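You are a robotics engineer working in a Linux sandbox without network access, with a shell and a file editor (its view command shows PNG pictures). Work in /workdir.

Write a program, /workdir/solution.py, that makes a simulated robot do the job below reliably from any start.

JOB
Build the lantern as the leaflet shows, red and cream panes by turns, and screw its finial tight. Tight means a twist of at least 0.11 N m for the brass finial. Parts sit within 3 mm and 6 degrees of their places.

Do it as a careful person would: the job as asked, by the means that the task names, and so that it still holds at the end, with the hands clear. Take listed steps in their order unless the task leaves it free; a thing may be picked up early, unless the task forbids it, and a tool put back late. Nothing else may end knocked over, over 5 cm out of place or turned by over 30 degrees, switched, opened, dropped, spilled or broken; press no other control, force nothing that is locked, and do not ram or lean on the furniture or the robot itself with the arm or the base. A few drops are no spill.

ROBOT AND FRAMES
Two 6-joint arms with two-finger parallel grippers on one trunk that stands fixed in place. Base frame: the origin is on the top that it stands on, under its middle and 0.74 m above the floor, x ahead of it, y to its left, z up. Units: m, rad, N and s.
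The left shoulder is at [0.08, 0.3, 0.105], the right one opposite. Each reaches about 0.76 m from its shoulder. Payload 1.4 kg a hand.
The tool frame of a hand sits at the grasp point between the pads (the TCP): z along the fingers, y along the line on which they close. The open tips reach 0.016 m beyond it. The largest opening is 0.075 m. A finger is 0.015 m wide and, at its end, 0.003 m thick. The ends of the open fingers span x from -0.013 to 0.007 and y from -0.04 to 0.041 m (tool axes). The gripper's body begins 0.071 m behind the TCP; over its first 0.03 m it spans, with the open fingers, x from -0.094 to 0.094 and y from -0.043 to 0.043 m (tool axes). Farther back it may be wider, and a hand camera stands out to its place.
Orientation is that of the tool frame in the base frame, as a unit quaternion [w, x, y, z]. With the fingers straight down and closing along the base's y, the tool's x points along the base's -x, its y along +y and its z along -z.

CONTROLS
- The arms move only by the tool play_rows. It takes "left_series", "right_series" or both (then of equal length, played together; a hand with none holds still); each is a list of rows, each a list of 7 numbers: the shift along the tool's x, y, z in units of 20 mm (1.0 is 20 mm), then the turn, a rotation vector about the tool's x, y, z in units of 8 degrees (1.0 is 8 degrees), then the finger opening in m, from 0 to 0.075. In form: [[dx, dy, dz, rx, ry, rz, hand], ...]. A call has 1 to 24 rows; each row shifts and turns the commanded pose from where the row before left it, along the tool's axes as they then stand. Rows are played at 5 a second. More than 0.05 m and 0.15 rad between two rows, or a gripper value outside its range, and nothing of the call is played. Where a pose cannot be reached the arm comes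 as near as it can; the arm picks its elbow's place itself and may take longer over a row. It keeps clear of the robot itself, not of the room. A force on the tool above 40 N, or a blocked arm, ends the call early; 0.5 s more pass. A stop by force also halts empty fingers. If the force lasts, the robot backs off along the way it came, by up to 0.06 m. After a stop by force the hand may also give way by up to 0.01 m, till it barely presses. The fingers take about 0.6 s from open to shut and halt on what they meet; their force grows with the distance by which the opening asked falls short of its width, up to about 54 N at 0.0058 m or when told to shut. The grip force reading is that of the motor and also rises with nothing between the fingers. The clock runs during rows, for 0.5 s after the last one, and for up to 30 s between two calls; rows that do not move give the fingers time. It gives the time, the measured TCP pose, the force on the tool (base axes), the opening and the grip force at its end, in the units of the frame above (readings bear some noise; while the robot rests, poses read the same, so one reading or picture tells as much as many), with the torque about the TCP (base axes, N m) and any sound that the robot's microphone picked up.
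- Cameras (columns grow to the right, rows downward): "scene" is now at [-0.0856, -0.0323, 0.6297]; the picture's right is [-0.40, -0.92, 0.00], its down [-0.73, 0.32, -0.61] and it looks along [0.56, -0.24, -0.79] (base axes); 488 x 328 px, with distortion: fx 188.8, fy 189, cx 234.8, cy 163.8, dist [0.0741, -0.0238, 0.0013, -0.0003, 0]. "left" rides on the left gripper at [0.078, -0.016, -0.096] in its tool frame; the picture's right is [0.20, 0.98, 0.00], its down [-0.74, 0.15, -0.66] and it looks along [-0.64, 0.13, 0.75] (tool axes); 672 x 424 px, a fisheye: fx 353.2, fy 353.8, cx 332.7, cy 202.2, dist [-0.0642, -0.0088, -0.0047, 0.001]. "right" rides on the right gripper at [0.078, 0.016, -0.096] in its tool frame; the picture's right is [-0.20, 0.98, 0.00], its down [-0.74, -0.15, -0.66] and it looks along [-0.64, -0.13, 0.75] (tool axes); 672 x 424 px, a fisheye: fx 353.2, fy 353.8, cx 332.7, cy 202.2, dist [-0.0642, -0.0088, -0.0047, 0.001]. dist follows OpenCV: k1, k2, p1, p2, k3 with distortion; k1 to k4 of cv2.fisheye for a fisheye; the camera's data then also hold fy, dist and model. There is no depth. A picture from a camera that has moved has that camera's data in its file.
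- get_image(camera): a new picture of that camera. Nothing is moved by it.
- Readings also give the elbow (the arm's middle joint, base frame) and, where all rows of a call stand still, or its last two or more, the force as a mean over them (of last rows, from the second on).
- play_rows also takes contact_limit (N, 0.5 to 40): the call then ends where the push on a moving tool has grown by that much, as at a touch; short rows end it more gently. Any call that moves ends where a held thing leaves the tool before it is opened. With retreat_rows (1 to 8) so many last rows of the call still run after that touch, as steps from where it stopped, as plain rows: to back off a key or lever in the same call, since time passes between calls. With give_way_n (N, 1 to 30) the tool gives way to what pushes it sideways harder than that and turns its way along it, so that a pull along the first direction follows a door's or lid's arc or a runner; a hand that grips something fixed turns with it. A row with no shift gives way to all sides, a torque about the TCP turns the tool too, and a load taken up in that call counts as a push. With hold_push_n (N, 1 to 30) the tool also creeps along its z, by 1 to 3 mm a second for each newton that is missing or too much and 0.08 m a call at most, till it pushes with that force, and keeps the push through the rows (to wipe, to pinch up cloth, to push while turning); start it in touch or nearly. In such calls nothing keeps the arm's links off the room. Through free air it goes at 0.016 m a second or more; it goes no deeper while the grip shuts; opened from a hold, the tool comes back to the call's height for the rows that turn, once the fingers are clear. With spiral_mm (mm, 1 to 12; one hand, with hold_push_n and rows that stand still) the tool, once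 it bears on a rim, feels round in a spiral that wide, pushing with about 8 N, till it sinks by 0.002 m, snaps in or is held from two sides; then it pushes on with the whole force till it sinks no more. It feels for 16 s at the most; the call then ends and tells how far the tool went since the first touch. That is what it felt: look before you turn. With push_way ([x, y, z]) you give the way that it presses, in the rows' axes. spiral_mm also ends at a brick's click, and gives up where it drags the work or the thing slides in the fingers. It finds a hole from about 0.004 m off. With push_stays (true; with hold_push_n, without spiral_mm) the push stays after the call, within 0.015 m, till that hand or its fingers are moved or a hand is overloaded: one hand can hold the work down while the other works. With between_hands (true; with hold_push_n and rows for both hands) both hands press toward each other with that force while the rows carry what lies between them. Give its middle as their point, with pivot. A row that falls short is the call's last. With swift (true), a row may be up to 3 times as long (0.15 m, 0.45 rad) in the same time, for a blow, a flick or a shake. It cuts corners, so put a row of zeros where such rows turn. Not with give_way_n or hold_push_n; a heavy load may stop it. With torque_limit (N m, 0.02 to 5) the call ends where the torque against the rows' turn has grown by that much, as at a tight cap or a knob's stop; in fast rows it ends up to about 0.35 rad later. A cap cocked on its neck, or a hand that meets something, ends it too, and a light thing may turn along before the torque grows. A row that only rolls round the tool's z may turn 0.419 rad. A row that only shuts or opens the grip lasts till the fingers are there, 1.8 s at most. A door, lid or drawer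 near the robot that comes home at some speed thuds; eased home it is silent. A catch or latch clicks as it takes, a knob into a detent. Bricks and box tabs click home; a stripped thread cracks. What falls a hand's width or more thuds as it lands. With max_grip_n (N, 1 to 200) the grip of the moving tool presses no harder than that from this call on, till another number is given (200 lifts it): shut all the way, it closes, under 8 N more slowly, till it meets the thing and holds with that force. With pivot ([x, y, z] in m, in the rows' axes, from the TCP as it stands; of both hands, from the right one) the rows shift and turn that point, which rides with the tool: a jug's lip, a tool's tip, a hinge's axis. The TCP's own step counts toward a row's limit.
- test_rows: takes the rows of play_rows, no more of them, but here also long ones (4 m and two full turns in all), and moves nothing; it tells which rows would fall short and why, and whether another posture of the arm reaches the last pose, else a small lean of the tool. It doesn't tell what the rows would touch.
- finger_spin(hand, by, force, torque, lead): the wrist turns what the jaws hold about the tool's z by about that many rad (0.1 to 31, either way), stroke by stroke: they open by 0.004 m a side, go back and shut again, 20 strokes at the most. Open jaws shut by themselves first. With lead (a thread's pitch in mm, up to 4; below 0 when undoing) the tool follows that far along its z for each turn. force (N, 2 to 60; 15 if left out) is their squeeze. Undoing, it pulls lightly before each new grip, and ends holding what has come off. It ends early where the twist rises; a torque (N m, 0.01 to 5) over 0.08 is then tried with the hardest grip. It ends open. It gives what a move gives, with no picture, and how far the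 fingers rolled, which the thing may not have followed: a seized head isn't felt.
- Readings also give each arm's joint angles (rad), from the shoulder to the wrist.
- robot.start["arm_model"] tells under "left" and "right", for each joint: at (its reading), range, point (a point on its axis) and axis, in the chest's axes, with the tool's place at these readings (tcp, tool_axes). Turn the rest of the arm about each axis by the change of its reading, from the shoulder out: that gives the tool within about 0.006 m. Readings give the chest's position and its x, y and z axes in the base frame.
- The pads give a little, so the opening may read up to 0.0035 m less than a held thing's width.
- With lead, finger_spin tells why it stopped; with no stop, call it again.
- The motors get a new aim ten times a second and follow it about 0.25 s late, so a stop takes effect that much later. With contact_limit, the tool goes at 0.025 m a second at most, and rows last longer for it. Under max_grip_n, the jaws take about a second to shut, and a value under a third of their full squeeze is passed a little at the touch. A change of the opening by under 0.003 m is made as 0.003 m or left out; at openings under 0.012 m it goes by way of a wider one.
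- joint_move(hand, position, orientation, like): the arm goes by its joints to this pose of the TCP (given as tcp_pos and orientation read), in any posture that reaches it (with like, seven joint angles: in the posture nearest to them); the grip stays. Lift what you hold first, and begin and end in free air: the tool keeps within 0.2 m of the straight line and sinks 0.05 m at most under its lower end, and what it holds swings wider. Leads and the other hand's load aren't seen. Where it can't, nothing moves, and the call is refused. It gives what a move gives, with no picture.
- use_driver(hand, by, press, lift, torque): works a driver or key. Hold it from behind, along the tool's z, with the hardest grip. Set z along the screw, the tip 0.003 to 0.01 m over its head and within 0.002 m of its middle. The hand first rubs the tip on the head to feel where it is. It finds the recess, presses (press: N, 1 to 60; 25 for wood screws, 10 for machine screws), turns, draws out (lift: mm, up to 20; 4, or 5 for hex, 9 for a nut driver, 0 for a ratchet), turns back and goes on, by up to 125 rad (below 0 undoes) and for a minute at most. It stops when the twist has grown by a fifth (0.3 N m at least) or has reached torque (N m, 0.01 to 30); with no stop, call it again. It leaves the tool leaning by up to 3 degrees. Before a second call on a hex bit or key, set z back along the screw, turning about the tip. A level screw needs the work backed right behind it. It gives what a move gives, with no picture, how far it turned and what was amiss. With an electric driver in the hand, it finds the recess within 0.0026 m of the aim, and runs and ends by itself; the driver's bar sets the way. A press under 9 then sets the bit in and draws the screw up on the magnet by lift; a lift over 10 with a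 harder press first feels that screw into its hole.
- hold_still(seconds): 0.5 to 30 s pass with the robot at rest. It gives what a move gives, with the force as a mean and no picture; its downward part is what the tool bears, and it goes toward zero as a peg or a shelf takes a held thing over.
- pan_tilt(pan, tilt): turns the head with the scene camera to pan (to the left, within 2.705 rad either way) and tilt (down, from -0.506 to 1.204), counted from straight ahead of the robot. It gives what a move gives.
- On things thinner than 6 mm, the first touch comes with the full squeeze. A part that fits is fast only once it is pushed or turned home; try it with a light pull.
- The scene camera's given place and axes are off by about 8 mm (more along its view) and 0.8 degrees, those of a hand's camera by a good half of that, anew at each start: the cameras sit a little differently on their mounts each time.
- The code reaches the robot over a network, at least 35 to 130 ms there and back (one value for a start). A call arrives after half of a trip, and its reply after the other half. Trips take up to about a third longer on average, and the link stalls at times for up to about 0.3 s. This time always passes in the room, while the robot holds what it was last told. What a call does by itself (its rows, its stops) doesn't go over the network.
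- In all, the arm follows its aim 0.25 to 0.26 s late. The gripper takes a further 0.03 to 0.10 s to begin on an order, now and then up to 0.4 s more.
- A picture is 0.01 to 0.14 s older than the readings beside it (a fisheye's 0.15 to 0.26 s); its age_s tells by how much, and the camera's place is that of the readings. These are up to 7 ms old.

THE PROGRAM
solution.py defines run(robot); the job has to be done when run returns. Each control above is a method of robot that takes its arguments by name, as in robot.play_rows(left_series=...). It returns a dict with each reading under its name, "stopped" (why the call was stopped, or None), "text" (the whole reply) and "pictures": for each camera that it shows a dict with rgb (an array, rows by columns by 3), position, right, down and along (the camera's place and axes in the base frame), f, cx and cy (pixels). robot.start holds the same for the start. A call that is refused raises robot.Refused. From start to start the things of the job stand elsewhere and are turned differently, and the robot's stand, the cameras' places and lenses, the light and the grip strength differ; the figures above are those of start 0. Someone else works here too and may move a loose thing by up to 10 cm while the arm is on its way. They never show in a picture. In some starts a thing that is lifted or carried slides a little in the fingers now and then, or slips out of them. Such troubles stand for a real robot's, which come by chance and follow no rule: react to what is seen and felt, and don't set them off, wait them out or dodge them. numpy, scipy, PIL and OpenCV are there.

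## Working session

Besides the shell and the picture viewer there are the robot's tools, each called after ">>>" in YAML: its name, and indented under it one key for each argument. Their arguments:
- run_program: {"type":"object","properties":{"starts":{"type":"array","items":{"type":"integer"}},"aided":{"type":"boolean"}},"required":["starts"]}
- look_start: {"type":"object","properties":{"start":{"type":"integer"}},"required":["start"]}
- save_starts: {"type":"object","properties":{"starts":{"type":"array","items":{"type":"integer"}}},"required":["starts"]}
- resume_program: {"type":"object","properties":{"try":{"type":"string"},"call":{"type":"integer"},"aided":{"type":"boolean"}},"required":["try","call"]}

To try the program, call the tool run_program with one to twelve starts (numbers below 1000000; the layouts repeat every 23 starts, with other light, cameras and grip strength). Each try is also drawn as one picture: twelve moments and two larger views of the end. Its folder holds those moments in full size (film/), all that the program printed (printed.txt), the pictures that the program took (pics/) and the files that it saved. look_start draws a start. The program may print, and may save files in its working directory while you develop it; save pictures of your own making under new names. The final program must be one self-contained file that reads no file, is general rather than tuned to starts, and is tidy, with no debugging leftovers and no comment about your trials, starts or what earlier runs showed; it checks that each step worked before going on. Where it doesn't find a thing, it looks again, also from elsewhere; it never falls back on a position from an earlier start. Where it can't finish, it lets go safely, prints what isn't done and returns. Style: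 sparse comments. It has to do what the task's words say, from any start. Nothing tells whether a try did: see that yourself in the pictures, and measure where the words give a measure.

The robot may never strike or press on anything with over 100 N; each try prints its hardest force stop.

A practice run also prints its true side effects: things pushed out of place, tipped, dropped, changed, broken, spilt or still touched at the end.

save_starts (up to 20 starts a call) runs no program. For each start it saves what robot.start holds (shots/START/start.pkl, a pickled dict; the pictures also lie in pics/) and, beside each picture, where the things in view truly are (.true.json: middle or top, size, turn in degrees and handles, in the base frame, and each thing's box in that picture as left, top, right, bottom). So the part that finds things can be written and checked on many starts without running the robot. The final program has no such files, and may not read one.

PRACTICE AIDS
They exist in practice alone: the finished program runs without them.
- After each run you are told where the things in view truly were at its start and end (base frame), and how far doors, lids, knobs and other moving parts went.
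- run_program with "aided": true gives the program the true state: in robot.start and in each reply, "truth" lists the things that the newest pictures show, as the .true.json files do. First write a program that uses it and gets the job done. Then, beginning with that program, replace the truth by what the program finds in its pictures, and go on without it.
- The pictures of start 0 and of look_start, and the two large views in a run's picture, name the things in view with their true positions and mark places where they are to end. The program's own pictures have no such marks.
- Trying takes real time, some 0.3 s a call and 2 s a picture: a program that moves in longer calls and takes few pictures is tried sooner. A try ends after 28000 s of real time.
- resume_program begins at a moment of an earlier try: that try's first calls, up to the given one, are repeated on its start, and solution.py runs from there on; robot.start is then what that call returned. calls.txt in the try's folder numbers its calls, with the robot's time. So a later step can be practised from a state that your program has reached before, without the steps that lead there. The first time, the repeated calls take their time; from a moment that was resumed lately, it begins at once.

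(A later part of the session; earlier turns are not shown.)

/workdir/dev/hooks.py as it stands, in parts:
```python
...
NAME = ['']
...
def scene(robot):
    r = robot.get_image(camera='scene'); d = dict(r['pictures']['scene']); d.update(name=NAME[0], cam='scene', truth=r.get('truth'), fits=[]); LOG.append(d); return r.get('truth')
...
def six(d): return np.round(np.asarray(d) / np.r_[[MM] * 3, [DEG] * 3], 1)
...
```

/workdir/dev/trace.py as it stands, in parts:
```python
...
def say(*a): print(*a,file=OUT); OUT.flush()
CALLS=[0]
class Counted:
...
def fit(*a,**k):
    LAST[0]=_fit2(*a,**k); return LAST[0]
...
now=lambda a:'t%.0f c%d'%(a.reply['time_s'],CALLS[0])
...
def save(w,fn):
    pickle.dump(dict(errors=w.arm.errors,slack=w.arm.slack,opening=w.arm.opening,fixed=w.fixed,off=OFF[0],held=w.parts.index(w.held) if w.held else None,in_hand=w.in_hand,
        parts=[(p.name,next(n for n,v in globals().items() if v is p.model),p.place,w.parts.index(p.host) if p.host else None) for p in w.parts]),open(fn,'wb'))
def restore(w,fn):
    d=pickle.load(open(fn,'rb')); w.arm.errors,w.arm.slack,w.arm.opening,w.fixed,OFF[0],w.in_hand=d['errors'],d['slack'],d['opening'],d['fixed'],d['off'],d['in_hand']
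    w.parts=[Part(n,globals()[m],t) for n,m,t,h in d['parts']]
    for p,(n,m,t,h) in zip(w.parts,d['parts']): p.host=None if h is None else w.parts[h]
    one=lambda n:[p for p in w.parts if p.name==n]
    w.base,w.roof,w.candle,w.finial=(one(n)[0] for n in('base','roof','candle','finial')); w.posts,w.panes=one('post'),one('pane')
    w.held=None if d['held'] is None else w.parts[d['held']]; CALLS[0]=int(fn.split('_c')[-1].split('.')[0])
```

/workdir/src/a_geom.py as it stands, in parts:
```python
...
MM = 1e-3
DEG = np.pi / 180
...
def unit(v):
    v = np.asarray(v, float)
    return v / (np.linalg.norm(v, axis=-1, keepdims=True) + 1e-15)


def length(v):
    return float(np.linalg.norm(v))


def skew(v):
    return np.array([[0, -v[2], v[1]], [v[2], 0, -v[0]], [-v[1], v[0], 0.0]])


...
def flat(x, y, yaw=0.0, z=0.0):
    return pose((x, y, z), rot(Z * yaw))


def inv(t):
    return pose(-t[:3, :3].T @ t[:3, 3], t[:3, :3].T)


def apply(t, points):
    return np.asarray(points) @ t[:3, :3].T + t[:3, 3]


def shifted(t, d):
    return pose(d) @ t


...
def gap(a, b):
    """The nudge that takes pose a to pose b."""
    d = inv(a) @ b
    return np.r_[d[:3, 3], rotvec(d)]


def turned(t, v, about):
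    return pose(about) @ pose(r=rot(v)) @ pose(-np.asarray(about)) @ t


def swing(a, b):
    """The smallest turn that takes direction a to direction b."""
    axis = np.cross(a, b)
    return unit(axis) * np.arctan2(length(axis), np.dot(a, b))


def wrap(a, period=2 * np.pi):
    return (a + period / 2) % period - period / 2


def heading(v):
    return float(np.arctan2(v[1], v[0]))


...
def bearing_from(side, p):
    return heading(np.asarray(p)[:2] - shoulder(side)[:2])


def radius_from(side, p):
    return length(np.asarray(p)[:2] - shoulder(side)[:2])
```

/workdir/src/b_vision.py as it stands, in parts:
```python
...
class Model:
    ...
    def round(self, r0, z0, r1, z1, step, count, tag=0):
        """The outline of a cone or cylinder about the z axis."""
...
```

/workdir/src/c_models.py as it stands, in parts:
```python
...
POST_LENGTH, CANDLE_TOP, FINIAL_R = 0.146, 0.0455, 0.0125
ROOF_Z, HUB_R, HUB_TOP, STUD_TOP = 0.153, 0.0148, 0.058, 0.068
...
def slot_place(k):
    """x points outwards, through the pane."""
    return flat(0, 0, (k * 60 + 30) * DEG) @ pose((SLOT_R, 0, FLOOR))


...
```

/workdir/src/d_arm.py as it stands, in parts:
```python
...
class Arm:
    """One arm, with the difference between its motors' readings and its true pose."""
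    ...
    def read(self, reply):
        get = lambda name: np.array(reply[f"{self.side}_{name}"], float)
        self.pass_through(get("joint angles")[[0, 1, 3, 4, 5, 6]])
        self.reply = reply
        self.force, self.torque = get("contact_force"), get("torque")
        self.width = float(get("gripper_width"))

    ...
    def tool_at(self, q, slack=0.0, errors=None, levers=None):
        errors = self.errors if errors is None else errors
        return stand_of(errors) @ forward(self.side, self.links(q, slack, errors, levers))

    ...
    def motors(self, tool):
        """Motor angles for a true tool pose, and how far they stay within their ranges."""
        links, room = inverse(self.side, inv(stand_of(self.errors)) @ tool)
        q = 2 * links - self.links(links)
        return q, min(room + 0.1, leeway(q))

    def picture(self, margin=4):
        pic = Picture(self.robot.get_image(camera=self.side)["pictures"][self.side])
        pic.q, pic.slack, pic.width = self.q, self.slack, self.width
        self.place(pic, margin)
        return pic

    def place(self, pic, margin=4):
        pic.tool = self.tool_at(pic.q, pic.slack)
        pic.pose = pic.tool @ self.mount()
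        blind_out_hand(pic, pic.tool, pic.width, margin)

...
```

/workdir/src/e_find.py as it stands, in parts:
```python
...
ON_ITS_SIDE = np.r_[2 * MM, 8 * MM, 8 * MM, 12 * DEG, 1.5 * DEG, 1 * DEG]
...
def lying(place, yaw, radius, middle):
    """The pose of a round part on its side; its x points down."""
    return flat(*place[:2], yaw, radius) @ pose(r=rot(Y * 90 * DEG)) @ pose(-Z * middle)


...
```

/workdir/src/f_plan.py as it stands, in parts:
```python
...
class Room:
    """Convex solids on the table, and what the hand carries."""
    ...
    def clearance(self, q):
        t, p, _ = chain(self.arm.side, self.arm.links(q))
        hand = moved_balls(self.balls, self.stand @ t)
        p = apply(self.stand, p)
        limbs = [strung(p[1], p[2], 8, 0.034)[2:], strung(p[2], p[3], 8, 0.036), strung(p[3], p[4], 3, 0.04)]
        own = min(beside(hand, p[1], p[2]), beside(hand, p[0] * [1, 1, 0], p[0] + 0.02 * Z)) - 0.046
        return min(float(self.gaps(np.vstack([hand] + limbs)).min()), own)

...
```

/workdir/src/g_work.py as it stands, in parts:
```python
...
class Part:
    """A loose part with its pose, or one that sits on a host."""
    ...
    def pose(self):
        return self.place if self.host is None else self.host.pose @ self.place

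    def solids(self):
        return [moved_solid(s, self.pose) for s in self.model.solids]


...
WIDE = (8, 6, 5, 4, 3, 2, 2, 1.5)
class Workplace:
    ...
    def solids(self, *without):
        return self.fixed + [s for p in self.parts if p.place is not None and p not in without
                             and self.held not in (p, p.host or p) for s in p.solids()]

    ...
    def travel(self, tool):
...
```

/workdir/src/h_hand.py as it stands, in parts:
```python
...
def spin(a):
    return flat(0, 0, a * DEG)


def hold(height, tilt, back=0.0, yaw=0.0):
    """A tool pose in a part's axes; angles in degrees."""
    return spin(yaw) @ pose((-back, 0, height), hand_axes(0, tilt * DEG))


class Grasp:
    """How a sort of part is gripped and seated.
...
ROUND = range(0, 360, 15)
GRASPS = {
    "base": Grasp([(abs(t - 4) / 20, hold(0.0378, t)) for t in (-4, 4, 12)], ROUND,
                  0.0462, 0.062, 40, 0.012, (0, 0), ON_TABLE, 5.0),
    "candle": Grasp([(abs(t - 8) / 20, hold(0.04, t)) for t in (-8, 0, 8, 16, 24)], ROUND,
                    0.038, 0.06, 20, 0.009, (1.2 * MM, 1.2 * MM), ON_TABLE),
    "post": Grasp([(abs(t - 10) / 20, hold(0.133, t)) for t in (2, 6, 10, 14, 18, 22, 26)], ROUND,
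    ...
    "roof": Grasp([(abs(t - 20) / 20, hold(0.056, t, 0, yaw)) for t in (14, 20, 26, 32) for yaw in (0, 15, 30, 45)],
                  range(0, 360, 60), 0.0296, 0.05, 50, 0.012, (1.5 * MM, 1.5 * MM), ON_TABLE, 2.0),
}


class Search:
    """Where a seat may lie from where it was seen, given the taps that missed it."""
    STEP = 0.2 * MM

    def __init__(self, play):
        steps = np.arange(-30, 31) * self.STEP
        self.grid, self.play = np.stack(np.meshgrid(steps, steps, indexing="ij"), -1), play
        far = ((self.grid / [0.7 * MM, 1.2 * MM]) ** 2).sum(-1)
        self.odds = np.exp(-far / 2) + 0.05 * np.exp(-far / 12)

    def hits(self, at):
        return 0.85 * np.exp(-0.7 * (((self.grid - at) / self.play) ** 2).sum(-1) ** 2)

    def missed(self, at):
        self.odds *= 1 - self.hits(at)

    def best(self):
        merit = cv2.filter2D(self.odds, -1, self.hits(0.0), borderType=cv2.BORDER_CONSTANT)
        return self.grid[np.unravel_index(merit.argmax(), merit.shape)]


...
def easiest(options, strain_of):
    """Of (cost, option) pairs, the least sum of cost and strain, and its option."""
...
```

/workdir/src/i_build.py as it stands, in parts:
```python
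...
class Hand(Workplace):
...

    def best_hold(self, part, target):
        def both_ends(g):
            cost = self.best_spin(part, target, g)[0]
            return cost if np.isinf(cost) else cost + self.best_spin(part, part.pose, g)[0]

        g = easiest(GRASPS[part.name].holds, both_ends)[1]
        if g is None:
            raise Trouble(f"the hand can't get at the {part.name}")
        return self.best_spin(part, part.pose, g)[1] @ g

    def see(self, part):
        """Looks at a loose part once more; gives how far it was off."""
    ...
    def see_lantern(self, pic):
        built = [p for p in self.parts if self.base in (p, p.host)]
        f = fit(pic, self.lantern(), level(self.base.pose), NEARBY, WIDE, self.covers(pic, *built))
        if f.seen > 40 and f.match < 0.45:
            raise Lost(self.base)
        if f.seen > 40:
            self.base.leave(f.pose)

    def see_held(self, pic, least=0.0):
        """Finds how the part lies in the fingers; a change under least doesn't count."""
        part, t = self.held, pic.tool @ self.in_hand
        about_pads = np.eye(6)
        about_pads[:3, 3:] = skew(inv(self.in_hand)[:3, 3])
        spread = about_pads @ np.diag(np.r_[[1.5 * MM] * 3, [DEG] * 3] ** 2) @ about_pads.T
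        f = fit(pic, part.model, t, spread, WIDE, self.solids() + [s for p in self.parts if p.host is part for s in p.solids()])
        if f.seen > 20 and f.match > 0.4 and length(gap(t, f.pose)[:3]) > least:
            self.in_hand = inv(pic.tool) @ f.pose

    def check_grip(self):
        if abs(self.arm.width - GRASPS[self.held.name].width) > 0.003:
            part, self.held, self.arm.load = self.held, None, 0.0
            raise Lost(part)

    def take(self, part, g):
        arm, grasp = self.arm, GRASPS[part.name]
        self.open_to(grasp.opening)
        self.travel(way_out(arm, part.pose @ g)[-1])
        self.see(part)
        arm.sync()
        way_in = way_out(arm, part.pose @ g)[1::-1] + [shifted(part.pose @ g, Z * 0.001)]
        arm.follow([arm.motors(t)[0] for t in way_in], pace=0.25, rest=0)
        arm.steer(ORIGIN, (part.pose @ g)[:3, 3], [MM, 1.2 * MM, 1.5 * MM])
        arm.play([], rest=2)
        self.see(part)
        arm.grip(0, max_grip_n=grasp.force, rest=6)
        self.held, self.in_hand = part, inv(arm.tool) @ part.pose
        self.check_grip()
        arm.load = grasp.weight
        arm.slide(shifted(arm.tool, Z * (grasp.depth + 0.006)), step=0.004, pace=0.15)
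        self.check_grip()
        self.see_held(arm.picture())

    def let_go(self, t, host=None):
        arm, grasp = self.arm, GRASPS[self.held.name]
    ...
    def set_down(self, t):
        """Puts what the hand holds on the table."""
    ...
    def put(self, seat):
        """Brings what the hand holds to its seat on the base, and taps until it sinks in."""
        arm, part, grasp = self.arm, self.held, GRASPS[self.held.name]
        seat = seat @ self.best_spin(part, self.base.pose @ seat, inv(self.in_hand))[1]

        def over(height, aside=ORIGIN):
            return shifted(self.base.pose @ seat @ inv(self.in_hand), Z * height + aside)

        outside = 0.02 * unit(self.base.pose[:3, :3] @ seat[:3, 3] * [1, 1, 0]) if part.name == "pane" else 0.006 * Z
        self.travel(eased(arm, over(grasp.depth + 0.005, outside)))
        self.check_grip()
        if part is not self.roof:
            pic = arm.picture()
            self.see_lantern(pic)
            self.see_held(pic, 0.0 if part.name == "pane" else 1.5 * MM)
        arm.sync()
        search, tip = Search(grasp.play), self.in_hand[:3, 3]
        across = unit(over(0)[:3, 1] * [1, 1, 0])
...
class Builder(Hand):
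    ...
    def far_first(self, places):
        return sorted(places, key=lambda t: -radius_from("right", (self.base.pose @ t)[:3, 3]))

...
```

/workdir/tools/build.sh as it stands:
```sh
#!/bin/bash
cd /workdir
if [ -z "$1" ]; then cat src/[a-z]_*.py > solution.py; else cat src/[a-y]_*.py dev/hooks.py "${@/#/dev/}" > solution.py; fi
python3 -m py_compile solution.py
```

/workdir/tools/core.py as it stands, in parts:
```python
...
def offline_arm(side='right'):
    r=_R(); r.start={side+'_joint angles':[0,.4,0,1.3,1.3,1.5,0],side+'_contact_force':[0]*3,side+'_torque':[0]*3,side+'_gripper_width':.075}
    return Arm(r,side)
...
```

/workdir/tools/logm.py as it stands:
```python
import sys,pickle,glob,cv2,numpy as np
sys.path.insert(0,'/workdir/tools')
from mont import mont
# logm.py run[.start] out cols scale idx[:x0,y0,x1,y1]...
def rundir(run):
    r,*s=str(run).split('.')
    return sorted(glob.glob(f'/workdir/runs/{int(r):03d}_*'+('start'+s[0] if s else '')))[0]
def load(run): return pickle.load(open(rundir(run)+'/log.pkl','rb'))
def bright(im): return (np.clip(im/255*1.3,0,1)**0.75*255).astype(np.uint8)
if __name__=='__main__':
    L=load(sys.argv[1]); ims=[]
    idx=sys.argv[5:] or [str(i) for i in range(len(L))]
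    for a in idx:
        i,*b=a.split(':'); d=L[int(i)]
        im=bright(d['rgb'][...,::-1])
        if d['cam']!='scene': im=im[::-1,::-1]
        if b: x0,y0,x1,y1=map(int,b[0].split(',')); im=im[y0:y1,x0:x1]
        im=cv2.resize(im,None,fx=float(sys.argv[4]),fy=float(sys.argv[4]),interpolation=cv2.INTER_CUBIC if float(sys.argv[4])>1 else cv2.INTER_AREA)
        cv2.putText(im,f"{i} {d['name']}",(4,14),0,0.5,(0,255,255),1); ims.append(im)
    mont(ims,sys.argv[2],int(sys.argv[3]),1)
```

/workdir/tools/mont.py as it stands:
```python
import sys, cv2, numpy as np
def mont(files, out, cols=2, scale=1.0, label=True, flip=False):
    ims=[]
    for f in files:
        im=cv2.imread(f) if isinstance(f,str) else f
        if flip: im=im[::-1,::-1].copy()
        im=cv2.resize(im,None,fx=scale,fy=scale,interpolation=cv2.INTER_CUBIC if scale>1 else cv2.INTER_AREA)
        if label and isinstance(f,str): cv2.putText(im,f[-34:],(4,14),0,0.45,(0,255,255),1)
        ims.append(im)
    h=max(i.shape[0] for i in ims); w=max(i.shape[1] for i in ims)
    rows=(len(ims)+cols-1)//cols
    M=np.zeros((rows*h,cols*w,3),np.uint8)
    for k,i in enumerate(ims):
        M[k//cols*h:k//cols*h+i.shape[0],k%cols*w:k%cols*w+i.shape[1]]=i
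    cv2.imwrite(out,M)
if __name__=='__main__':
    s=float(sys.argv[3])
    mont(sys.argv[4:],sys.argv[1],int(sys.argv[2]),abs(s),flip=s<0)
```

View /workdir/view/a.png

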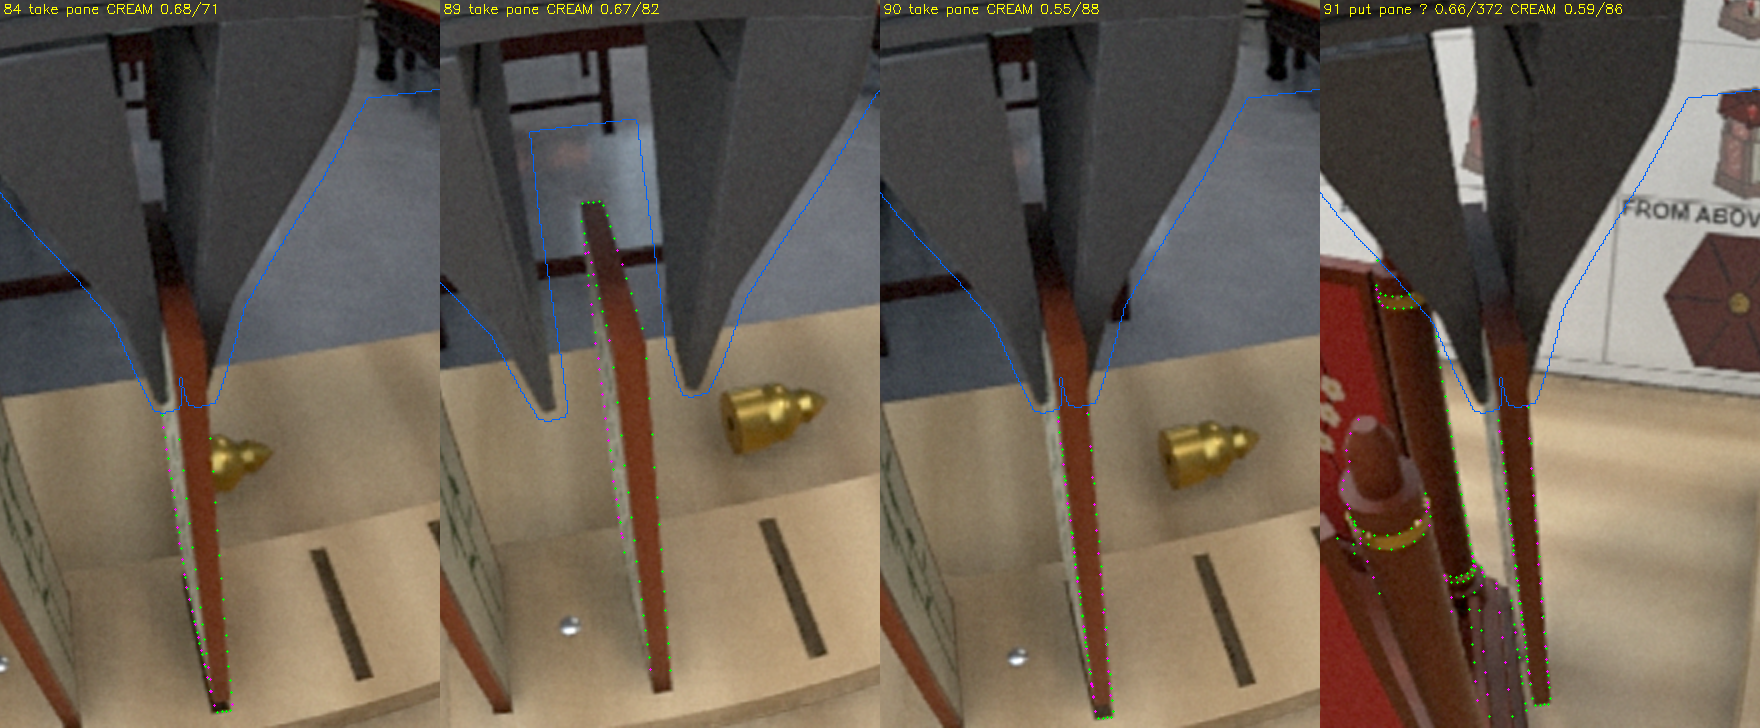

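```bash
cd /workdir/tools; cat core.py; cat fits.py; cat > t30.py <<'E'
import sys,pickle,glob
from core import *
np.set_printoptions(precision=2,suppress=True,linewidth=200)
for run in sys.argv[1:]:
    d=glob.glob('/workdir/runs/%03d_*'%int(run))[0]; L=pickle.load(open(d+'/log.pkl','rb'))
    for i,e in enumerate(L):
        if e['cam']!='right' or e['g']>0.02: continue
        for f in e['fits']:
            if f['model'] in('RED','CREAM','POST'):
                a=Arm.__new__(Arm); a.side='right'; a.errors=e['errors']; tool=a.tool_at(e['q'],e['slack'])
                h=inv(tool)@f['pose']; 
                pad=apply(h,[0,0,.122 if f['model']!='POST' else .133])
                print(run,i,e['name'],f['model'],'pad',pad/MM,'tip',h[:3,3]/MM,'z.y %.2f y.y %.2f'%(h[1,2]/DEG,h[1,1]/DEG),'%.2f'%f['match'])
E
python3 t30.py 18 21
```

```text
import sys,glob,pickle
sys.path.insert(0,'/workdir/tools')
for _f in sorted(glob.glob('/workdir/src/[a-y]_*.py')): exec(compile(open(_f).read(),_f,'exec'))
from logm import load,bright,rundir
from mont import mont
np.set_printoptions(precision=4,suppress=True,linewidth=190)
def draw(pic,items,scale=2,crop=True,text='',pad=12):
    im=cv2.resize(bright(pic.rgb[...,::-1]),None,fx=scale,fy=scale,interpolation=cv2.INTER_CUBIC); allu=[]
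    cs,_=cv2.findContours(cv2.resize(pic.blind,None,fx=scale,fy=scale,interpolation=cv2.INTER_NEAREST),cv2.RETR_LIST,cv2.CHAIN_APPROX_NONE); cv2.drawContours(im,cs,-1,(255,100,0),1)
    for it in items:
        if isinstance(it,Fit): u=pic.project(apply(it.pose,it.marks[:,:3])); h=it.hits
        else:
            mk=outline(pic,it[0],it[1]); u=pic.project(apply(it[1],mk[:,:3])); h=np.full(len(u),2)
        allu.append(u)
        for q,k in zip(u,h):
            x,y=np.rint((q+0.5)*scale-0.5).astype(int); cv2.circle(im,(int(x),int(y)),1 if scale>1.5 else 0,[(255,0,255),(0,255,0),(255,255,0)][int(k)],-1)
    if crop and len(allu) and len(np.vstack(allu)):
        u=np.vstack(allu); a=np.maximum((u.min(0)-pad)*scale,0).astype(int); b=((u.max(0)+pad)*scale).astype(int); im=im[a[1]:b[1],a[0]:b[0]]
    im=np.ascontiguousarray(im[::-1,::-1] if pic.fisheye else im)
    cv2.putText(im,text,(3,12),0,0.42,(0,255,255),1); return im
def tr(d,name): return [t for t in d['truth'] if t['name']==name]
class _R: pass
def offline_arm(side='right'):
    r=_R(); r.start={side+'_joint angles':[0,.4,0,1.3,1.3,1.5,0],side+'_contact_force':[0]*3,side+'_torque':[0]*3,side+'_gripper_width':.075}
    return Arm(r,side)
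def picof(a,d,margin=5,own=False):
    if own: a.errors=d['errors']
    pic=Picture(d); pic.q,pic.slack,pic.width=d['q'],d.get('slack',0),d['g']; pic.d=d; a.place(pic,margin); return pic
import sys; sys.path.insert(0,'/workdir/tools')
from core import *
# fits.py run out cols scale idx[:x0,y0,x1,y1]...   draws logged fits
L=load(sys.argv[1]); a=offline_arm(); ims=[]; sc=float(sys.argv[4])
for arg in sys.argv[5:]:
    i,*b=arg.split(':'); d=L[int(i)]
    if d['cam']=='scene': im=cv2.resize(bright(d['rgb'][...,::-1]),None,fx=sc,fy=sc,interpolation=cv2.INTER_CUBIC)
    else:
        p=picof(a,d,4,own=True); fs=[]; last={}
        for f in d.get('fits',[]): last[(f['model'],)+tuple((f['guess'][:2,3]/.02).round())]=f
        for f in last.values(): fs.append(Fit(f['pose'],0,0,f['match'],f['seen'],f['marks'].astype(float),f['hits']))
        im=draw(p,fs,sc,False)
    if b: x0,y0,x1,y1=(int(int(v)*sc) for v in b[0].split(',')); im=np.ascontiguousarray(im[y0:y1,x0:x1])
    cv2.putText(im,f"{i} {d['name']} "+' '.join('%s %.2f/%d'%(f['model'],f['match'],f['seen']) for f in d.get('fits',[])[-2:]),(3,13),0,.45,(0,255,255),1); ims.append(im)
mont(ims,sys.argv[2],int(sys.argv[3]),1)
18 26 take post POST pad [-1.06  0.45 -0.81] tip [ 20.68   0.45 130.4 ] z.y -0.00 y.y 14.93 0.69
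18 27 put post POST pad [-0.92  0.43 -1.08] tip [ 20.59   0.65 130.17] z.y -0.09 y.y 14.93 0.76
18 28 put post POST pad [-0.91  0.42 -1.12] tip [ 20.49   0.66 130.15] z.y -0.11 y.y 14.93 0.75
18 32 take post POST pad [-0.95  0.5   0.33] tip [ 21.61   0.32 131.4 ] z.y 0.07 y.y 14.75 0.59
18 33 put post POST pad [-0.68  0.54  0.  ] tip [ 21.24   0.42 131.19] z.y 0.05 y.y 14.75 0.88
18 34 put post POST pad [-0.63  0.56 -0.1 ] tip [ 21.15   0.65 131.11] z.y -0.04 y.y 14.75 0.86
18 38 take post POST pad [-1.61  0.36 -2.45] tip [ 18.8    0.8  128.98] z.y -0.19 y.y 15.10 0.81
18 39 put post POST pad [-1.25  0.45 -2.97] tip [ 18.83   0.89 128.5 ] z.y -0.19 y.y 15.10 0.82
18 40 put post POST pad [-1.11  0.49 -3.11] tip [ 18.97   0.89 128.36] z.y -0.17 y.y 15.10 0.75
18 44 take post POST pad [-1.19  0.43 -1.98] tip [ 19.34   0.16 129.42] z.y 0.11 y.y 14.87 0.66
18 45 put post POST pad [-1.05  0.38 -2.22] tip [ 19.34   0.22 129.21] z.y 0.07 y.y 14.87 0.63
18 46 put post POST pad [-1.    0.35 -2.24] tip [ 19.49   0.39 129.17] z.y -0.02 y.y 14.87 0.71
18 50 take post POST pad [0.14 0.33 1.28] tip [ 23.82   0.3  132.15] z.y 0.01 y.y 14.66 0.71
18 51 put post POST pad [0.4  0.27 0.71] tip [ 24.26   0.44 131.55] z.y -0.07 y.y 14.66 0.49
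18 52 put post POST pad [0.4  0.17 0.73] tip [ 24.31   0.64 131.56] z.y -0.20 y.y 14.66 0.47
18 56 take post POST pad [2.04 0.54 1.2 ] tip [ 21.55   0.27 132.76] z.y 0.12 y.y 28.58 0.78
18 57 put post POST pad [1.97 0.43 1.23] tip [ 21.74  -0.1  132.75] z.y 0.23 y.y 28.58 0.54
18 58 put post POST pad [1.83 0.45 1.49] tip [ 21.42  -0.09 133.04] z.y 0.23 y.y 28.58 0.51
18 62 take pane RED pad [-3.94  0.87 -5.8 ] tip [ 16.98   1.08 114.39] z.y -0.10 y.y 0.30 0.67
18 63 put pane RED pad [-4.69  0.71 -6.01] tip [ 14.47   0.78 114.48] z.y -0.03 y.y 0.28 0.75
18 64 put pane RED pad [-4.04  1.2  -5.88] tip [ 16.62   0.89 114.36] z.y 0.14 y.y -0.34 0.63
18 68 take pane RED pad [-1.4   0.72  0.9 ] tip [ 20.45   1.03 120.93] z.y -0.14 y.y 0.58 0.69
18 69 put pane RED pad [-2.73  0.54  0.62] tip [ 17.04   0.86 121.01] z.y -0.15 y.y 0.50 0.74
18 70 put pane RED pad [-1.38  0.67  0.89] tip [ 20.42   1.69 120.92] z.y -0.48 y.y 0.47 0.57
18 74 take pane RED pad [-3.04  0.7  -0.11] tip [ 18.71   0.95 119.94] z.y -0.11 y.y 0.45 0.66
18 75 put pane RED pad [-3.96  0.49 -0.34] tip [ 16.01   0.63 120.01] z.y -0.07 y.y 0.48 0.73
18 76 put pane RED pad [-3.04  0.71 -0.11] tip [ 18.71   0.96 119.94] z.y -0.12 y.y 0.45 0.50
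18 80 take pane CREAM pad [-4.68  0.34  2.12] tip [ 17.25   0.77 122.14] z.y -0.21 y.y 0.06 0.67
18 81 put pane CREAM pad [-5.14 -0.21  2.52] tip [ 17.24   0.72 122.45] z.y -0.44 y.y 0.75 0.66
18 82 put pane CREAM pad [-4.69  0.37  2.12] tip [ 17.24   0.83 122.14] z.y -0.22 y.y 0.05 0.50
18 86 take pane CREAM pad [-3.86  0.49  0.51] tip [ 20.2    1.17 120.11] z.y -0.32 y.y 0.04 0.59
18 87 put pane CREAM pad [-5.19 -1.74 -0.11] tip [ 15.88  -1.45 120.06] z.y -0.14 y.y 5.10 0.54
21 30 take post POST pad [-0.58 -0.07  2.17] tip [ 24.57   0.19 132.77] z.y -0.11 y.y 14.79 0.73
21 31 put post POST pad [0.41 0.32 0.61] tip [ 24.33   0.18 131.44] z.y 0.06 y.y 14.79 0.82
21 36 take post POST pad [-0.35  0.29 -1.5 ] tip [ 23.41   0.08 129.36] z.y 0.09 y.y 14.95 0.56
21 37 put post POST pad [-0.04  0.33 -1.87] tip [ 23.45   0.36 129.04] z.y -0.01 y.y 14.95 0.80
21 42 take post POST pad [-0.98 -0.04 -0.61] tip [ 20.71   0.69 130.6 ] z.y -0.32 y.y 14.79 0.78
21 43 put post POST pad [-0.28  0.27 -1.69] tip [ 20.95   0.56 129.6 ] z.y -0.12 y.y 14.80 0.85
21 48 take post POST pad [ 1.79  0.27 -0.17] tip [ 25.88   0.29 130.63] z.y -0.01 y.y 14.87 0.72
21 49 put post POST pad [ 2.04  0.33 -0.55] tip [ 25.94   0.64 130.29] z.y -0.13 y.y 14.87 0.54
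21 54 take post POST pad [-1.83 -0.1  -0.11] tip [ 31.97   0.7  128.52] z.y -0.35 y.y 14.83 0.70
21 55 put post POST pad [-1.42  0.24 -1.05] tip [ 32.19   0.65 127.63] z.y -0.18 y.y 14.84 0.53
21 60 take post POST pad [ 0.39  0.24 -1.61] tip [ 32.47   0.59 127.46] z.y -0.15 y.y 28.54 0.80
21 61 put post POST pad [ 0.16  0.26 -1.38] tip [ 32.28   0.5  127.68] z.y -0.10 y.y 28.54 0.49
21 66 take pane RED pad [-2.17  0.56  1.55] tip [ 29.84   0.57 119.28] z.y -0.00 y.y 0.64 0.60
21 67 put pane RED pad [-3.27  0.37  1.43] tip [ 26.71   0.49 119.68] z.y -0.05 y.y 0.61 0.76
21 72 take pane RED pad [-0.75  0.68  0.41] tip [ 31.52   0.88 118.07] z.y -0.09 y.y 0.45 0.71
21 73 put pane RED pad [-2.34  0.49  0.25] tip [ 27.81   0.42 118.46] z.y 0.03 y.y 0.35 0.81
21 78 take pane RED pad [-2.23  0.66  0.66] tip [ 29.34   0.84 118.51] z.y -0.09 y.y 0.30 0.63
21 79 put pane RED pad [-3.45  0.46  0.58] tip [ 26.52   0.74 118.84] z.y -0.13 y.y 0.16 0.75
21 84 take pane CREAM pad [-4.33  0.49  1.45] tip [ 29.85   0.63 118.56] z.y -0.07 y.y 0.05 0.68
21 85 put pane CREAM pad [-5.91  0.44  1.28] tip [ 26.25   0.43 118.97] z.y 0.01 y.y -0.39 0.60
21 90 take pane CREAM pad [-2.39 -1.34  2.29] tip [ 32.01  -1.25 119.34] z.y -0.04 y.y 4.48 0.55
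21 91 put pane CREAM pad [-3.81 -1.66  1.53] tip [ 27.3   -1.37 119.5 ] z.y -0.14 y.y 4.67 0.59
```

```bash
cd /workdir; python3 - <<'E'
import re
p='src/i_build.py'; s=open(p).read()
old=s[s.index("    def see_held(self"):s.index("    def check_grip")]
new='''    def see_held(self, pic, least=0.0):
        """Finds how the part lies in the fingers; a change under least doesn't count."""
        part, t = self.held, pic.tool @ self.in_hand
        others = self.solids() + [s for p in self.parts if p.host is part for s in p.solids()]
        f = fit(pic, part.model, t, between_pads(self.in_hand, 0.03 * DEG), WIDE, others)
        f = fit(pic, part.model, t, between_pads(self.in_hand, 0.2 * DEG), (1.5, 1.5), others, f.pose)
        if f.seen > 20 and f.match > 0.4 and length(gap(t, f.pose)[:3]) > least:
            self.in_hand = inv(pic.tool) @ f.pose

'''
s=s.replace(old,new)
s=s.replace("self.held, self.in_hand = part, inv(arm.tool) @ part.pose","self.held, self.in_hand = part, squeezed(inv(arm.tool) @ part.pose, part.name == \"pane\")")
s=s.replace('''        self.see_held(arm.picture())

    def let_go''','''        if part.name != "pane":
            self.see_held(arm.picture())

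    def let_go''')
s=s.replace('''        outside = 0.02 * unit(self.base.pose[:3, :3] @ seat[:3, 3] * [1, 1, 0]) if part.name == "pane" else 0.006 * Z
''','''        outwards = unit(self.base.pose[:3, :3] @ seat[:3, 3] * [1, 1, 0])
        outside = outwards * (0.026 - 0.008 * outwards @ over(0)[:3, 1]) if part.name == "pane" else 0.006 * Z
''')
open(p,'w').write(s)
p='src/h_hand.py'; s=open(p).read()
s=s.replace('''class Search:''','''def squeezed(in_hand, by_faces):
    """A part's pose in the tool's axes, once the pads have centred it."""
    x, _, z = in_hand[:3, :3].T
    t = turned(in_hand, swing(x, Y * np.sign(x[1])) if by_faces else swing(z, z * [1, 0, 1]), np.zeros(3))
    return shifted(t, -Y * t[1, 3])


def between_pads(in_hand, wobble):
    """The covariance of a held part's pose; it slides and turns mostly in the pads' plane."""
    r, p = inv(in_hand)[:3, :3], inv(in_hand)[:3, 3]
    a = np.block([[r, skew(p) @ r], [0 * r, r]]) * [1.5 * MM, 0.6 * MM, 1.5 * MM, wobble, DEG, wobble]
    return a @ a.T


class Search:''')
open(p,'w').write(s)
E
cat > dev/p3.py <<'E'
def probe(robot):
    robot=Counted(robot); w=Builder(robot); NAME[0]='resume'; done=0
    restore(w,'/workdir/runs/021_start0/state_c473.pkl')
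    try:
        panes=[p for p in w.panes if p.host is None]
        seats=[s for s in w.far_first([slot_place(k) for k in range(1,6,2)]) if all(length(p.place[:3,3]-s[:3,3])>.01 for p in w.panes if p.host)]
        for step,*args in [(w.install,p,s) for p,s in zip(panes,seats)]+[(w.install,w.roof,pose(Z*ROOF_Z))]:
            save(w,'state_c%d.pkl'%CALLS[0]); step(*args); done+=1
        save(w,'state_c%d.pkl'%CALLS[0])
    except Exception as e:
        print('TROUBLE after',done,NAME[0],repr(e)); say(traceback.format_exc()); scene(robot); w.arm.picture()
    print('steps',done,now(w.arm))
E
tools/build.sh trace.py p3.py; sed -n 470,476p runs/021_start0/calls.txt | cut -c1-150
```

```text
470 630.9 s play_rows
471 632.1 s play_rows
472 634.0 s play_rows
473 634.1 s get_image
474 638.6 s play_rows
475 638.7 s get_image
476 639.6 s joint_move
```

>>> resume_program:
  try: "021_start0"
  call: 473
  aided: true

```text
start 0: the program ran to its end; ended at 843 s after 187 calls; force stops 0; side effects: none; picture: runs/022_start0/film.png
truly, at the start (base frame, m): lantern base middle [0.372, -0.174, 0.016], turned 179.0 degrees; electric candle middle [0.133, -0.448, 0.033], turned -54.0 degrees; lantern post middle [0.207, 0.069, 0.075], turned -90.0 degrees; red silk pane middle [0.227, -0.382, 0.069], turned -90.0 degrees; lantern post middle [0.207, 0.023, 0.075], turned -90.0 degrees; cream silk pane middle [0.362, -0.382, 0.069], turned -90.0 degrees; lantern post middle [0.207, -0.023, 0.075], turned -90.0 degrees; red silk pane middle [0.272, -0.382, 0.069], turned -90.0 degrees; lantern post middle [0.253, 0.069, 0.075], turned -90.0 degrees; cream silk pane middle [0.407, -0.382, 0.069], turned -90.0 degrees; lantern post middle [0.253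, 0.023, 0.075], turned -90.0 degrees; red silk pane middle [0.317, -0.382, 0.069], turned -90.0 degrees; lantern post middle [0.253, -0.023, 0.075], turned -90.0 degrees; cream silk pane middle [0.452, -0.382, 0.069], turned -90.0 degrees; lantern roof middle [0.37, 0.024, 0.034], turned -95.0 degrees; brass finial middle [0.34, -0.464, 0.012], turned -85.0 degrees
truly, at the end (base frame, m): lantern base middle [0.324, -0.198, 0.016], turned -158.0 degrees; lantern post middle [0.267, -0.154, 0.092], turned -128.0 degrees; lantern post middle [0.333, -0.127, 0.092], turned -128.0 degrees; red silk pane middle [0.299, -0.14, 0.084], turned 22.0 degrees; lantern post middle [0.257, -0.225, 0.092], turned -124.0 degrees; cream silk pane middle [0.262, -0.19, 0.084], turned 82.0 degrees; lantern roof middle [0.324, -0.198, 0.187], turned -98.0 degrees; brass finial middle [0.34, -0.464, 0.012], turned -85.0 degrees; model leg middle [0.223, 0.348, 0.033], turned -90.0 degrees; model leg middle [0.271, 0.348, 0.033], turned -90.0 degrees; stone plinth middle [0.285, 0.533, 0.008], turned -90.0 degrees; model leg middle [0.319, 0.348, 0.033], turned -90.0 degrees; model leg middle [0.367, 0.348, 0.033], turned -90.0 degrees; model armrest middle [0.255, 0.284, 0.02], turned 0.0 degrees; long apron middle [0.4, 0.533, 0.016], turned -90.0 degrees; model armrest middle [0.255, 0.238, 0.02], turned 0.0 degrees
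steps 3 t843 c660
```

```bash
cd /workdir; cat runs/022_start0/trace.txt | cut -c1-140; ls runs/022_start0; python3 -c "
import sys; sys.path.insert(0,'tools')
from core import *
L=load('22'); print(len(L),[d['name'] for d in L])"
```

```text
TAKE pane [ 394.4 -383.6] tilt 15 h 0.122 t634 c473
  see 0 [ 1.1 -0.7 -0.4 -0.  -0.2  0.7] 0.80/80 true-est [11.7  2.3  1.4] tilt 0/0.2
  see 1 [-0.6 -1.9  0.6 -0.  -0.  -0.1] 0.67/82 true-est [12.3  4.2  0.8] tilt 0/0.2
  taken  0.0042 53.5
 PUT t653 c488
  lantern 2 [ 0.7  1.2  1.5  0.2 -0.1  0. ] 0.69/375 true-est [13.7  0.3 -0.9]
  held 2 [ 0.4  1.  -0.8  0.4 -0.1 -0.1] 0.66/70 used true-est [11.7 -0.3  2.1] tilt 0/0.4
  lantern 3 [-0.7 -0.4 -0.4 -0.2  0.1  0.1] 0.63/345 true-est [13.5  1.  -0.5]
  lower [-0.2 -0.9 15.2] -> [-0.2 -0.8  5.2] True F -0.7 t671 c505
  lower [-0.6 -0.8 -0. ] -> [-0.2 -0.1 -3.5] True F 1.4 t675 c508
  lantern 4 [ 0.7  0.1 -0.6  0.1 -0.1 -0.2] 0.60/391 true-est [13.5  0.3  0.1]
  DONE  true-est [13.3  0.3  0.1] tilt 0/0.2
TAKE pane [ 439.4 -383.9] tilt 20 h 0.122 t681 c513
  see 5 [ 0.4 -5.5  1.2  0.  -0.1  1.1] 0.72/81 true-est [12.3  7.4 -0.2] tilt 0/0.1
  see 6 [ 0.3  2.1 -0.4 -0.1 -0.3 -0.6] 0.70/82 true-est [12.3  5.2  0.1] tilt 0/0.3
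  taken  0.0042 53.9
 PUT t699 c525
  lantern 7 [-1.4  0.5 -0.5  0.2  0.2 -0.1] 0.61/341 true-est [14.1  1.6  0.6]
  held 7 [ 0.1 -1.6  0.  -0.3 -0.  -0. ] 0.49/68 used true-est [12.3 -2.   2.5] tilt 0/0.3
  lantern 8 [ 0.5 -0.3  0.5 -0.1 -0.1  0. ] 0.67/298 true-est [13.8  1.1  0.1]
  lower [-0.9 -0.5 15.5] -> [ 0.4 -0.2 10.5] False F 1.9 t723 c544
  lower [-1.6 -1.  15.1] -> [-0.5 -0.3 10.6] False F 1.1 t738 c561
  steer failed [-0.6 -0.2 -0.2] [ 26. -17. 110.  71.  73. -52.] t751 c576
  lower [-0.8 -1.8 16.1] -> [ 0.5 -1.2 10.7] False F 2.4 t761 c588
  lower [-1.7  0.1 16.4] -> [ 0.3  0.2 10.5] False F 4.3 t767 c595
  lower [-0.3 -0.1 16.3] -> [ 1.3  0.2 10.8] False F 3.0 t775 c604
  lower [-1.4 -2.4 15.7] -> [-0.4 -2.5  5.9] True F -1.0 t784 c615
  lower [-1.  -2.9  1.6] -> [-1.1 -2.5 -2.1] False F 1.2 t791 c621
  lantern 9 [ 0.  -0.4 -0.2 -0.1 -0.  -0.1] 0.62/403 true-est [13.4  1.2  0.4]
  DONE  true-est [14.3  0.4  0.5] tilt 1/0.1
  lantern 10 [-0.2 -0.9  0.5 -0.   0.1  0.1] 0.62/372 true-est [12.6  1.5 -0.1]
TAKE roof [357.6  22.5] tilt 20 h 0.056 t800 c628
  see 11 [ 0.7  0.1  1.1  0.1 -0.4  0.1] 0.81/223 true-est [12.   1.2 -1.1] tilt 0/0.4
  see 12 [-0.4  0.9  1.5  0.1 -0.2  0.1] 0.73/196 true-est [12.8  0.7 -2.6] tilt 0/0.6
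  held 13 [-0.6  0.4 -1.   0.1  0.2  0. ] 0.74/188 used true-est [12.7  0.7 -2.8] tilt 0/0.5
  taken  0.0291 54.0
 PUT t815 c639
  lower [-0.5  0.8 15.5] -> [-1.3 -0.9  5.8] True F -3.0 t832 c651
  lower [-1.4 -1.3  1.5] -> [-0.6 -1.8  0. ] False F 0.2 t837 c655
  lantern 14 [-0.7 -0.3 -0.3 -0.2 -0.1 -0.1] 0.83/216 true-est [12.4  2.2  0.2]
  DONE  true-est [13.2  2.2  0.2] tilt 0/0.3
calls.txt
film
film.png
log.pkl
pics
printed.txt
rec.pkl
solution.py
state_c473.pkl
state_c513.pkl
state_c626.pkl
state_c660.pkl
trace.txt
15 ['take pane', 'take pane', 'put pane', 'put pane', 'put pane', 'take pane', 'take pane', 'put pane', 'put pane', 'put pane', 'put pane', 'take roof', 'take roof', 'take roof', 'put roof']
```

View /workdir/runs/022_start0/film.png

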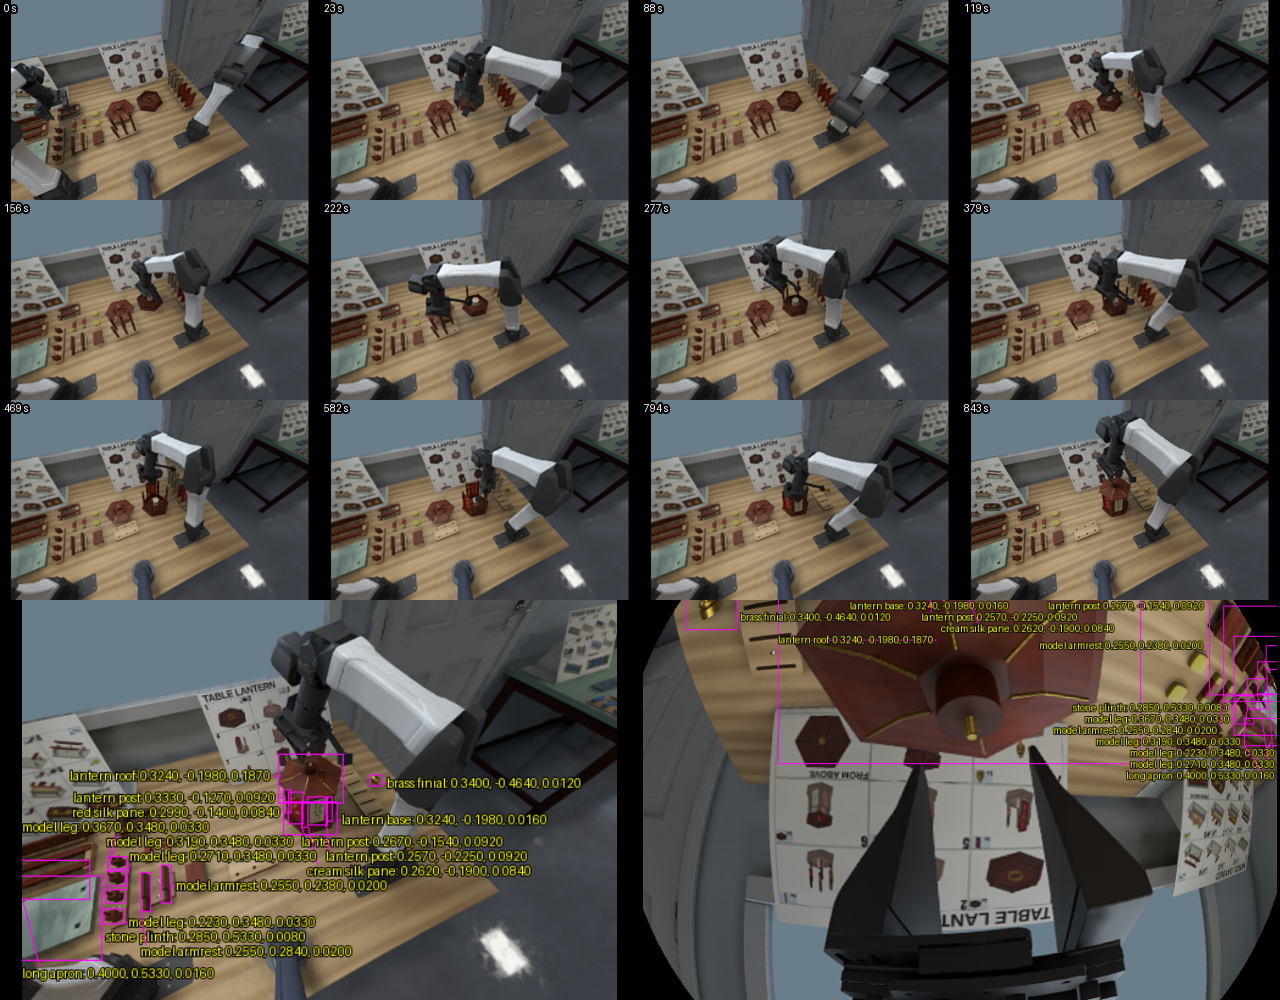

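```bash
cd /workdir/tools; cat > st.py <<'E'
from core import *
def state(fn):
    d=pickle.load(open(fn,'rb')); w=Builder.__new__(Builder); w.arm=offline_arm(); w.robot=None
    w.arm.errors,w.arm.slack,w.arm.opening,w.fixed,w.in_hand=d['errors'],d['slack'],d['opening'],d['fixed'],d['in_hand']
    w.parts=[Part(n,globals()[m],t) for n,m,t,h in d['parts']]
    for p,(n,m,t,h) in zip(w.parts,d['parts']): p.host=None if h is None else w.parts[h]
    one=lambda n:[p for p in w.parts if p.name==n]
    w.base,w.roof,w.candle,w.finial=(one(n)[0] for n in('base','roof','candle','finial')); w.posts,w.panes=one('post'),one('pane')
    w.held=None if d['held'] is None else w.parts[d['held']]; return w
E
cat > t31.py <<'E'
from st import *
w=state('/workdir/runs/022_start0/state_c660.pkl'); a=w.arm
f=w.finial.pose; print(f, 'tip dir rel', wrap(heading(f[:3,2])-bearing_from('right',f[:3,3]))/DEG, radius_from('right',f[:3,3]))
room=Room(a,w.solids(w.finial),None,.045)
for t in range(40,100,5):
    g=hold(.016,t,.008); q,s=a.motors(f@g); print('pick',t,(q/DEG).round(),'%.2f %.4f'%(s,room.clearance(q)))
top=apply(w.roof.pose,Z*HUB_TOP); out=bearing_from('right',top)
room=Room(a,w.solids(w.finial),None,.036)
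for t in range(25,85,5):
    g=hold(.016,t,.008); ok=[];cl=[]
    for y in range(-130,131,5):
        q,s=a.motors(flat(top[0],top[1],out+y*DEG,top[2]+.002)@g)
        if s>0.03 and room.clearance(q)>.001: ok.append(y); cl.append(room.clearance(q))
    print(t,(ok[0],ok[-1],len(ok), min(cl)) if ok else None)
    for y in (ok[0],-30,0,30,ok[-1]) if ok and t%15==0 else (): print('    ',y,(a.motors(flat(top[0],top[1],out+y*DEG,top[2]+.002)@g)[0]/DEG).round())
E
python3 t31.py
```

```text
[[ 0.0048  0.0911 -0.9958  0.3465]
 [ 0.0001 -0.9958 -0.0911 -0.4644]
 [-1.      0.0003 -0.0048  0.0116]
 [ 0.      0.      0.      1.    ]] tip dir rel -144.93162583486847 0.3302751881388969
pick 40 [-57.   5. 156. -13.  46. 131.] -0.24 -0.0171
pick 45 [-56.   2. 153.  -4.  51. 131.] -0.22 -0.0092
pick 50 [-54.  -0. 150.   3.  56. 131.] -0.22 -0.0123
pick 55 [-52.  -1. 147.  10.  61. 131.] -0.23 -0.0015
pick 60 [-50.  -2. 144.  16.  65. 132.] -0.24 -0.0127
pick 65 [-48.  -1. 141.  22.  70. 133.] -0.25 -0.0169
pick 70 [-45.  -0. 137.  27.  74. 134.] -0.28 -0.0097
pick 75 [-43.   1. 133.  32.  78. 135.] -0.30 -0.0113
pick 80 [-41.   3. 129.  38.  82. 137.] -0.33 -0.0177
pick 85 [-39.   5. 125.  43.  86. 139.] -0.36 -0.0189
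pick 90 [-37.   8. 121.  48.  90. 140.] -0.39 -0.0139
pick 95 [-35.  11. 117.  53.  93. 142.] -0.43 -0.0099
25 (-55, 50, 22, 0.004546299576759338)
30 (-55, 55, 23, 0.0040555596351623535)
     -55 [ 31.  -5.  86.  83. 116.  64.]
     -30 [ 28. -12.  93.  71. 107.  35.]
     0 [ 21. -15.  96.  66.  89.   2.]
     30 [ 15. -12.  93.  72.  72. -31.]
     55 [ 11.  -5.  86.  83.  62. -60.]
35 (-60, 60, 25, 0.003503028303384781)
40 (-60, 60, 25, 0.0031802114099264145)
45 (-60, 60, 25, 0.0030126869678497314)
     -60 [ 41.  -7.  91.  83. 134.  78.]
     -30 [ 35. -23. 106.  58. 119.  37.]
     0 [ 21. -29. 111.  50.  89.   2.]
     30 [  7. -23. 106.  58.  60. -32.]
     60 [  1.  -7.  91.  83.  45. -74.]
50 (-60, 60, 25, 0.001751402378082273)
55 (-60, 60, 19, 0.001007238388061521)
60 (-60, 60, 15, 0.0013720933198928809)
     -60 [ 50.  -8.  98.  84. 150.  89.]
     -30 [ 43. -33. 119.  43. 132.  35.]
     0 [ 21. -43. 126.  33.  89.   2.]
     30 [ -1. -33. 119.  44.  46. -31.]
     60 [ -7.  -7.  98.  85.  29. -85.]
65 (-55, 55, 11, 0.0013555679321289038)
70 (-55, 55, 10, 0.0014526042938232397)
75 None
80 None
```

```bash
cd /workdir; python3 - <<'E'
p='src/h_hand.py'; s=open(p).read()
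s=s.replace('''ON_TABLE, 2.0),
}''','''ON_TABLE, 2.0),
    "finial": Grasp([(abs(t - 52) / 20, hold(0.016, t, 0.008)) for t in (46, 52, 58, 64)], ROUND,
                    0.025, 0.048, 30, 0.01, (0.9 * MM, 0.9 * MM), ON_ITS_SIDE),
}''')
open(p,'w').write(s)
p='src/i_build.py'; s=open(p).read()
s=s.replace('''    def best_hold(self, part, target):''','''    def best_hold(self, part, target, holds=None):''').replace("easiest(GRASPS[part.name].holds, both_ends)","easiest(holds or GRASPS[part.name].holds, both_ends)")
open(p,'w').write(s)
E
cat > dev/p4.py <<'E'
def ftruth(w):
    u=[t for t in w.arm.truth if t['name']=='brass finial']; r=[t for t in w.arm.truth if t['name']=='lantern roof']
    return [(t['centre'],t['yaw'],t['tilt']) for t in u+r]
def probe(robot):
    robot=Counted(robot); w=Builder(robot); NAME[0]='resume'; a=w.arm
    restore(w,'/workdir/runs/022_start0/state_c660.pkl'); f=w.finial
    try:
        p=apply(f.pose,Z*.014); out=bearing_from('right',p)
        target=lying(p,out-80*DEG,FINIAL_R,.014)
        holds=[(0,hold(.014,90,.008)@spin(s)) for s in (0,180)]
        w.take(f,w.best_hold(f,target,holds)); w.set_down(target); w.see(f); say(ftruth(w))
        seat=pose(Z*(ROOF_Z+HUB_TOP))
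        w.take(f,w.best_hold(f,w.base.pose@seat)); say(ftruth(w)); say(six(gap(w.in_hand,inv(hold(.016,52,.008)))))
        save(w,'state_c%d.pkl'%CALLS[0])
        top=apply(w.roof.pose,Z*HUB_TOP); out=bearing_from('right',top)
        h=inv(w.in_hand); yaw=heading(h[:3,2])
        t=flat(top[0],top[1],out+45*DEG-yaw,top[2]+.022)@h
        w.travel(t); pic=a.picture(); w.see_lantern(pic); w.see_held(pic); say(ftruth(w))
        save(w,'state_c%d.pkl'%CALLS[0])
    except Exception as e:
        print('TROUBLE',NAME[0],repr(e)); say(traceback.format_exc()); scene(robot); w.arm.picture()
    print(now(w.arm))
E
tools/build.sh trace.py p4.py
```

```text
(no output)
```

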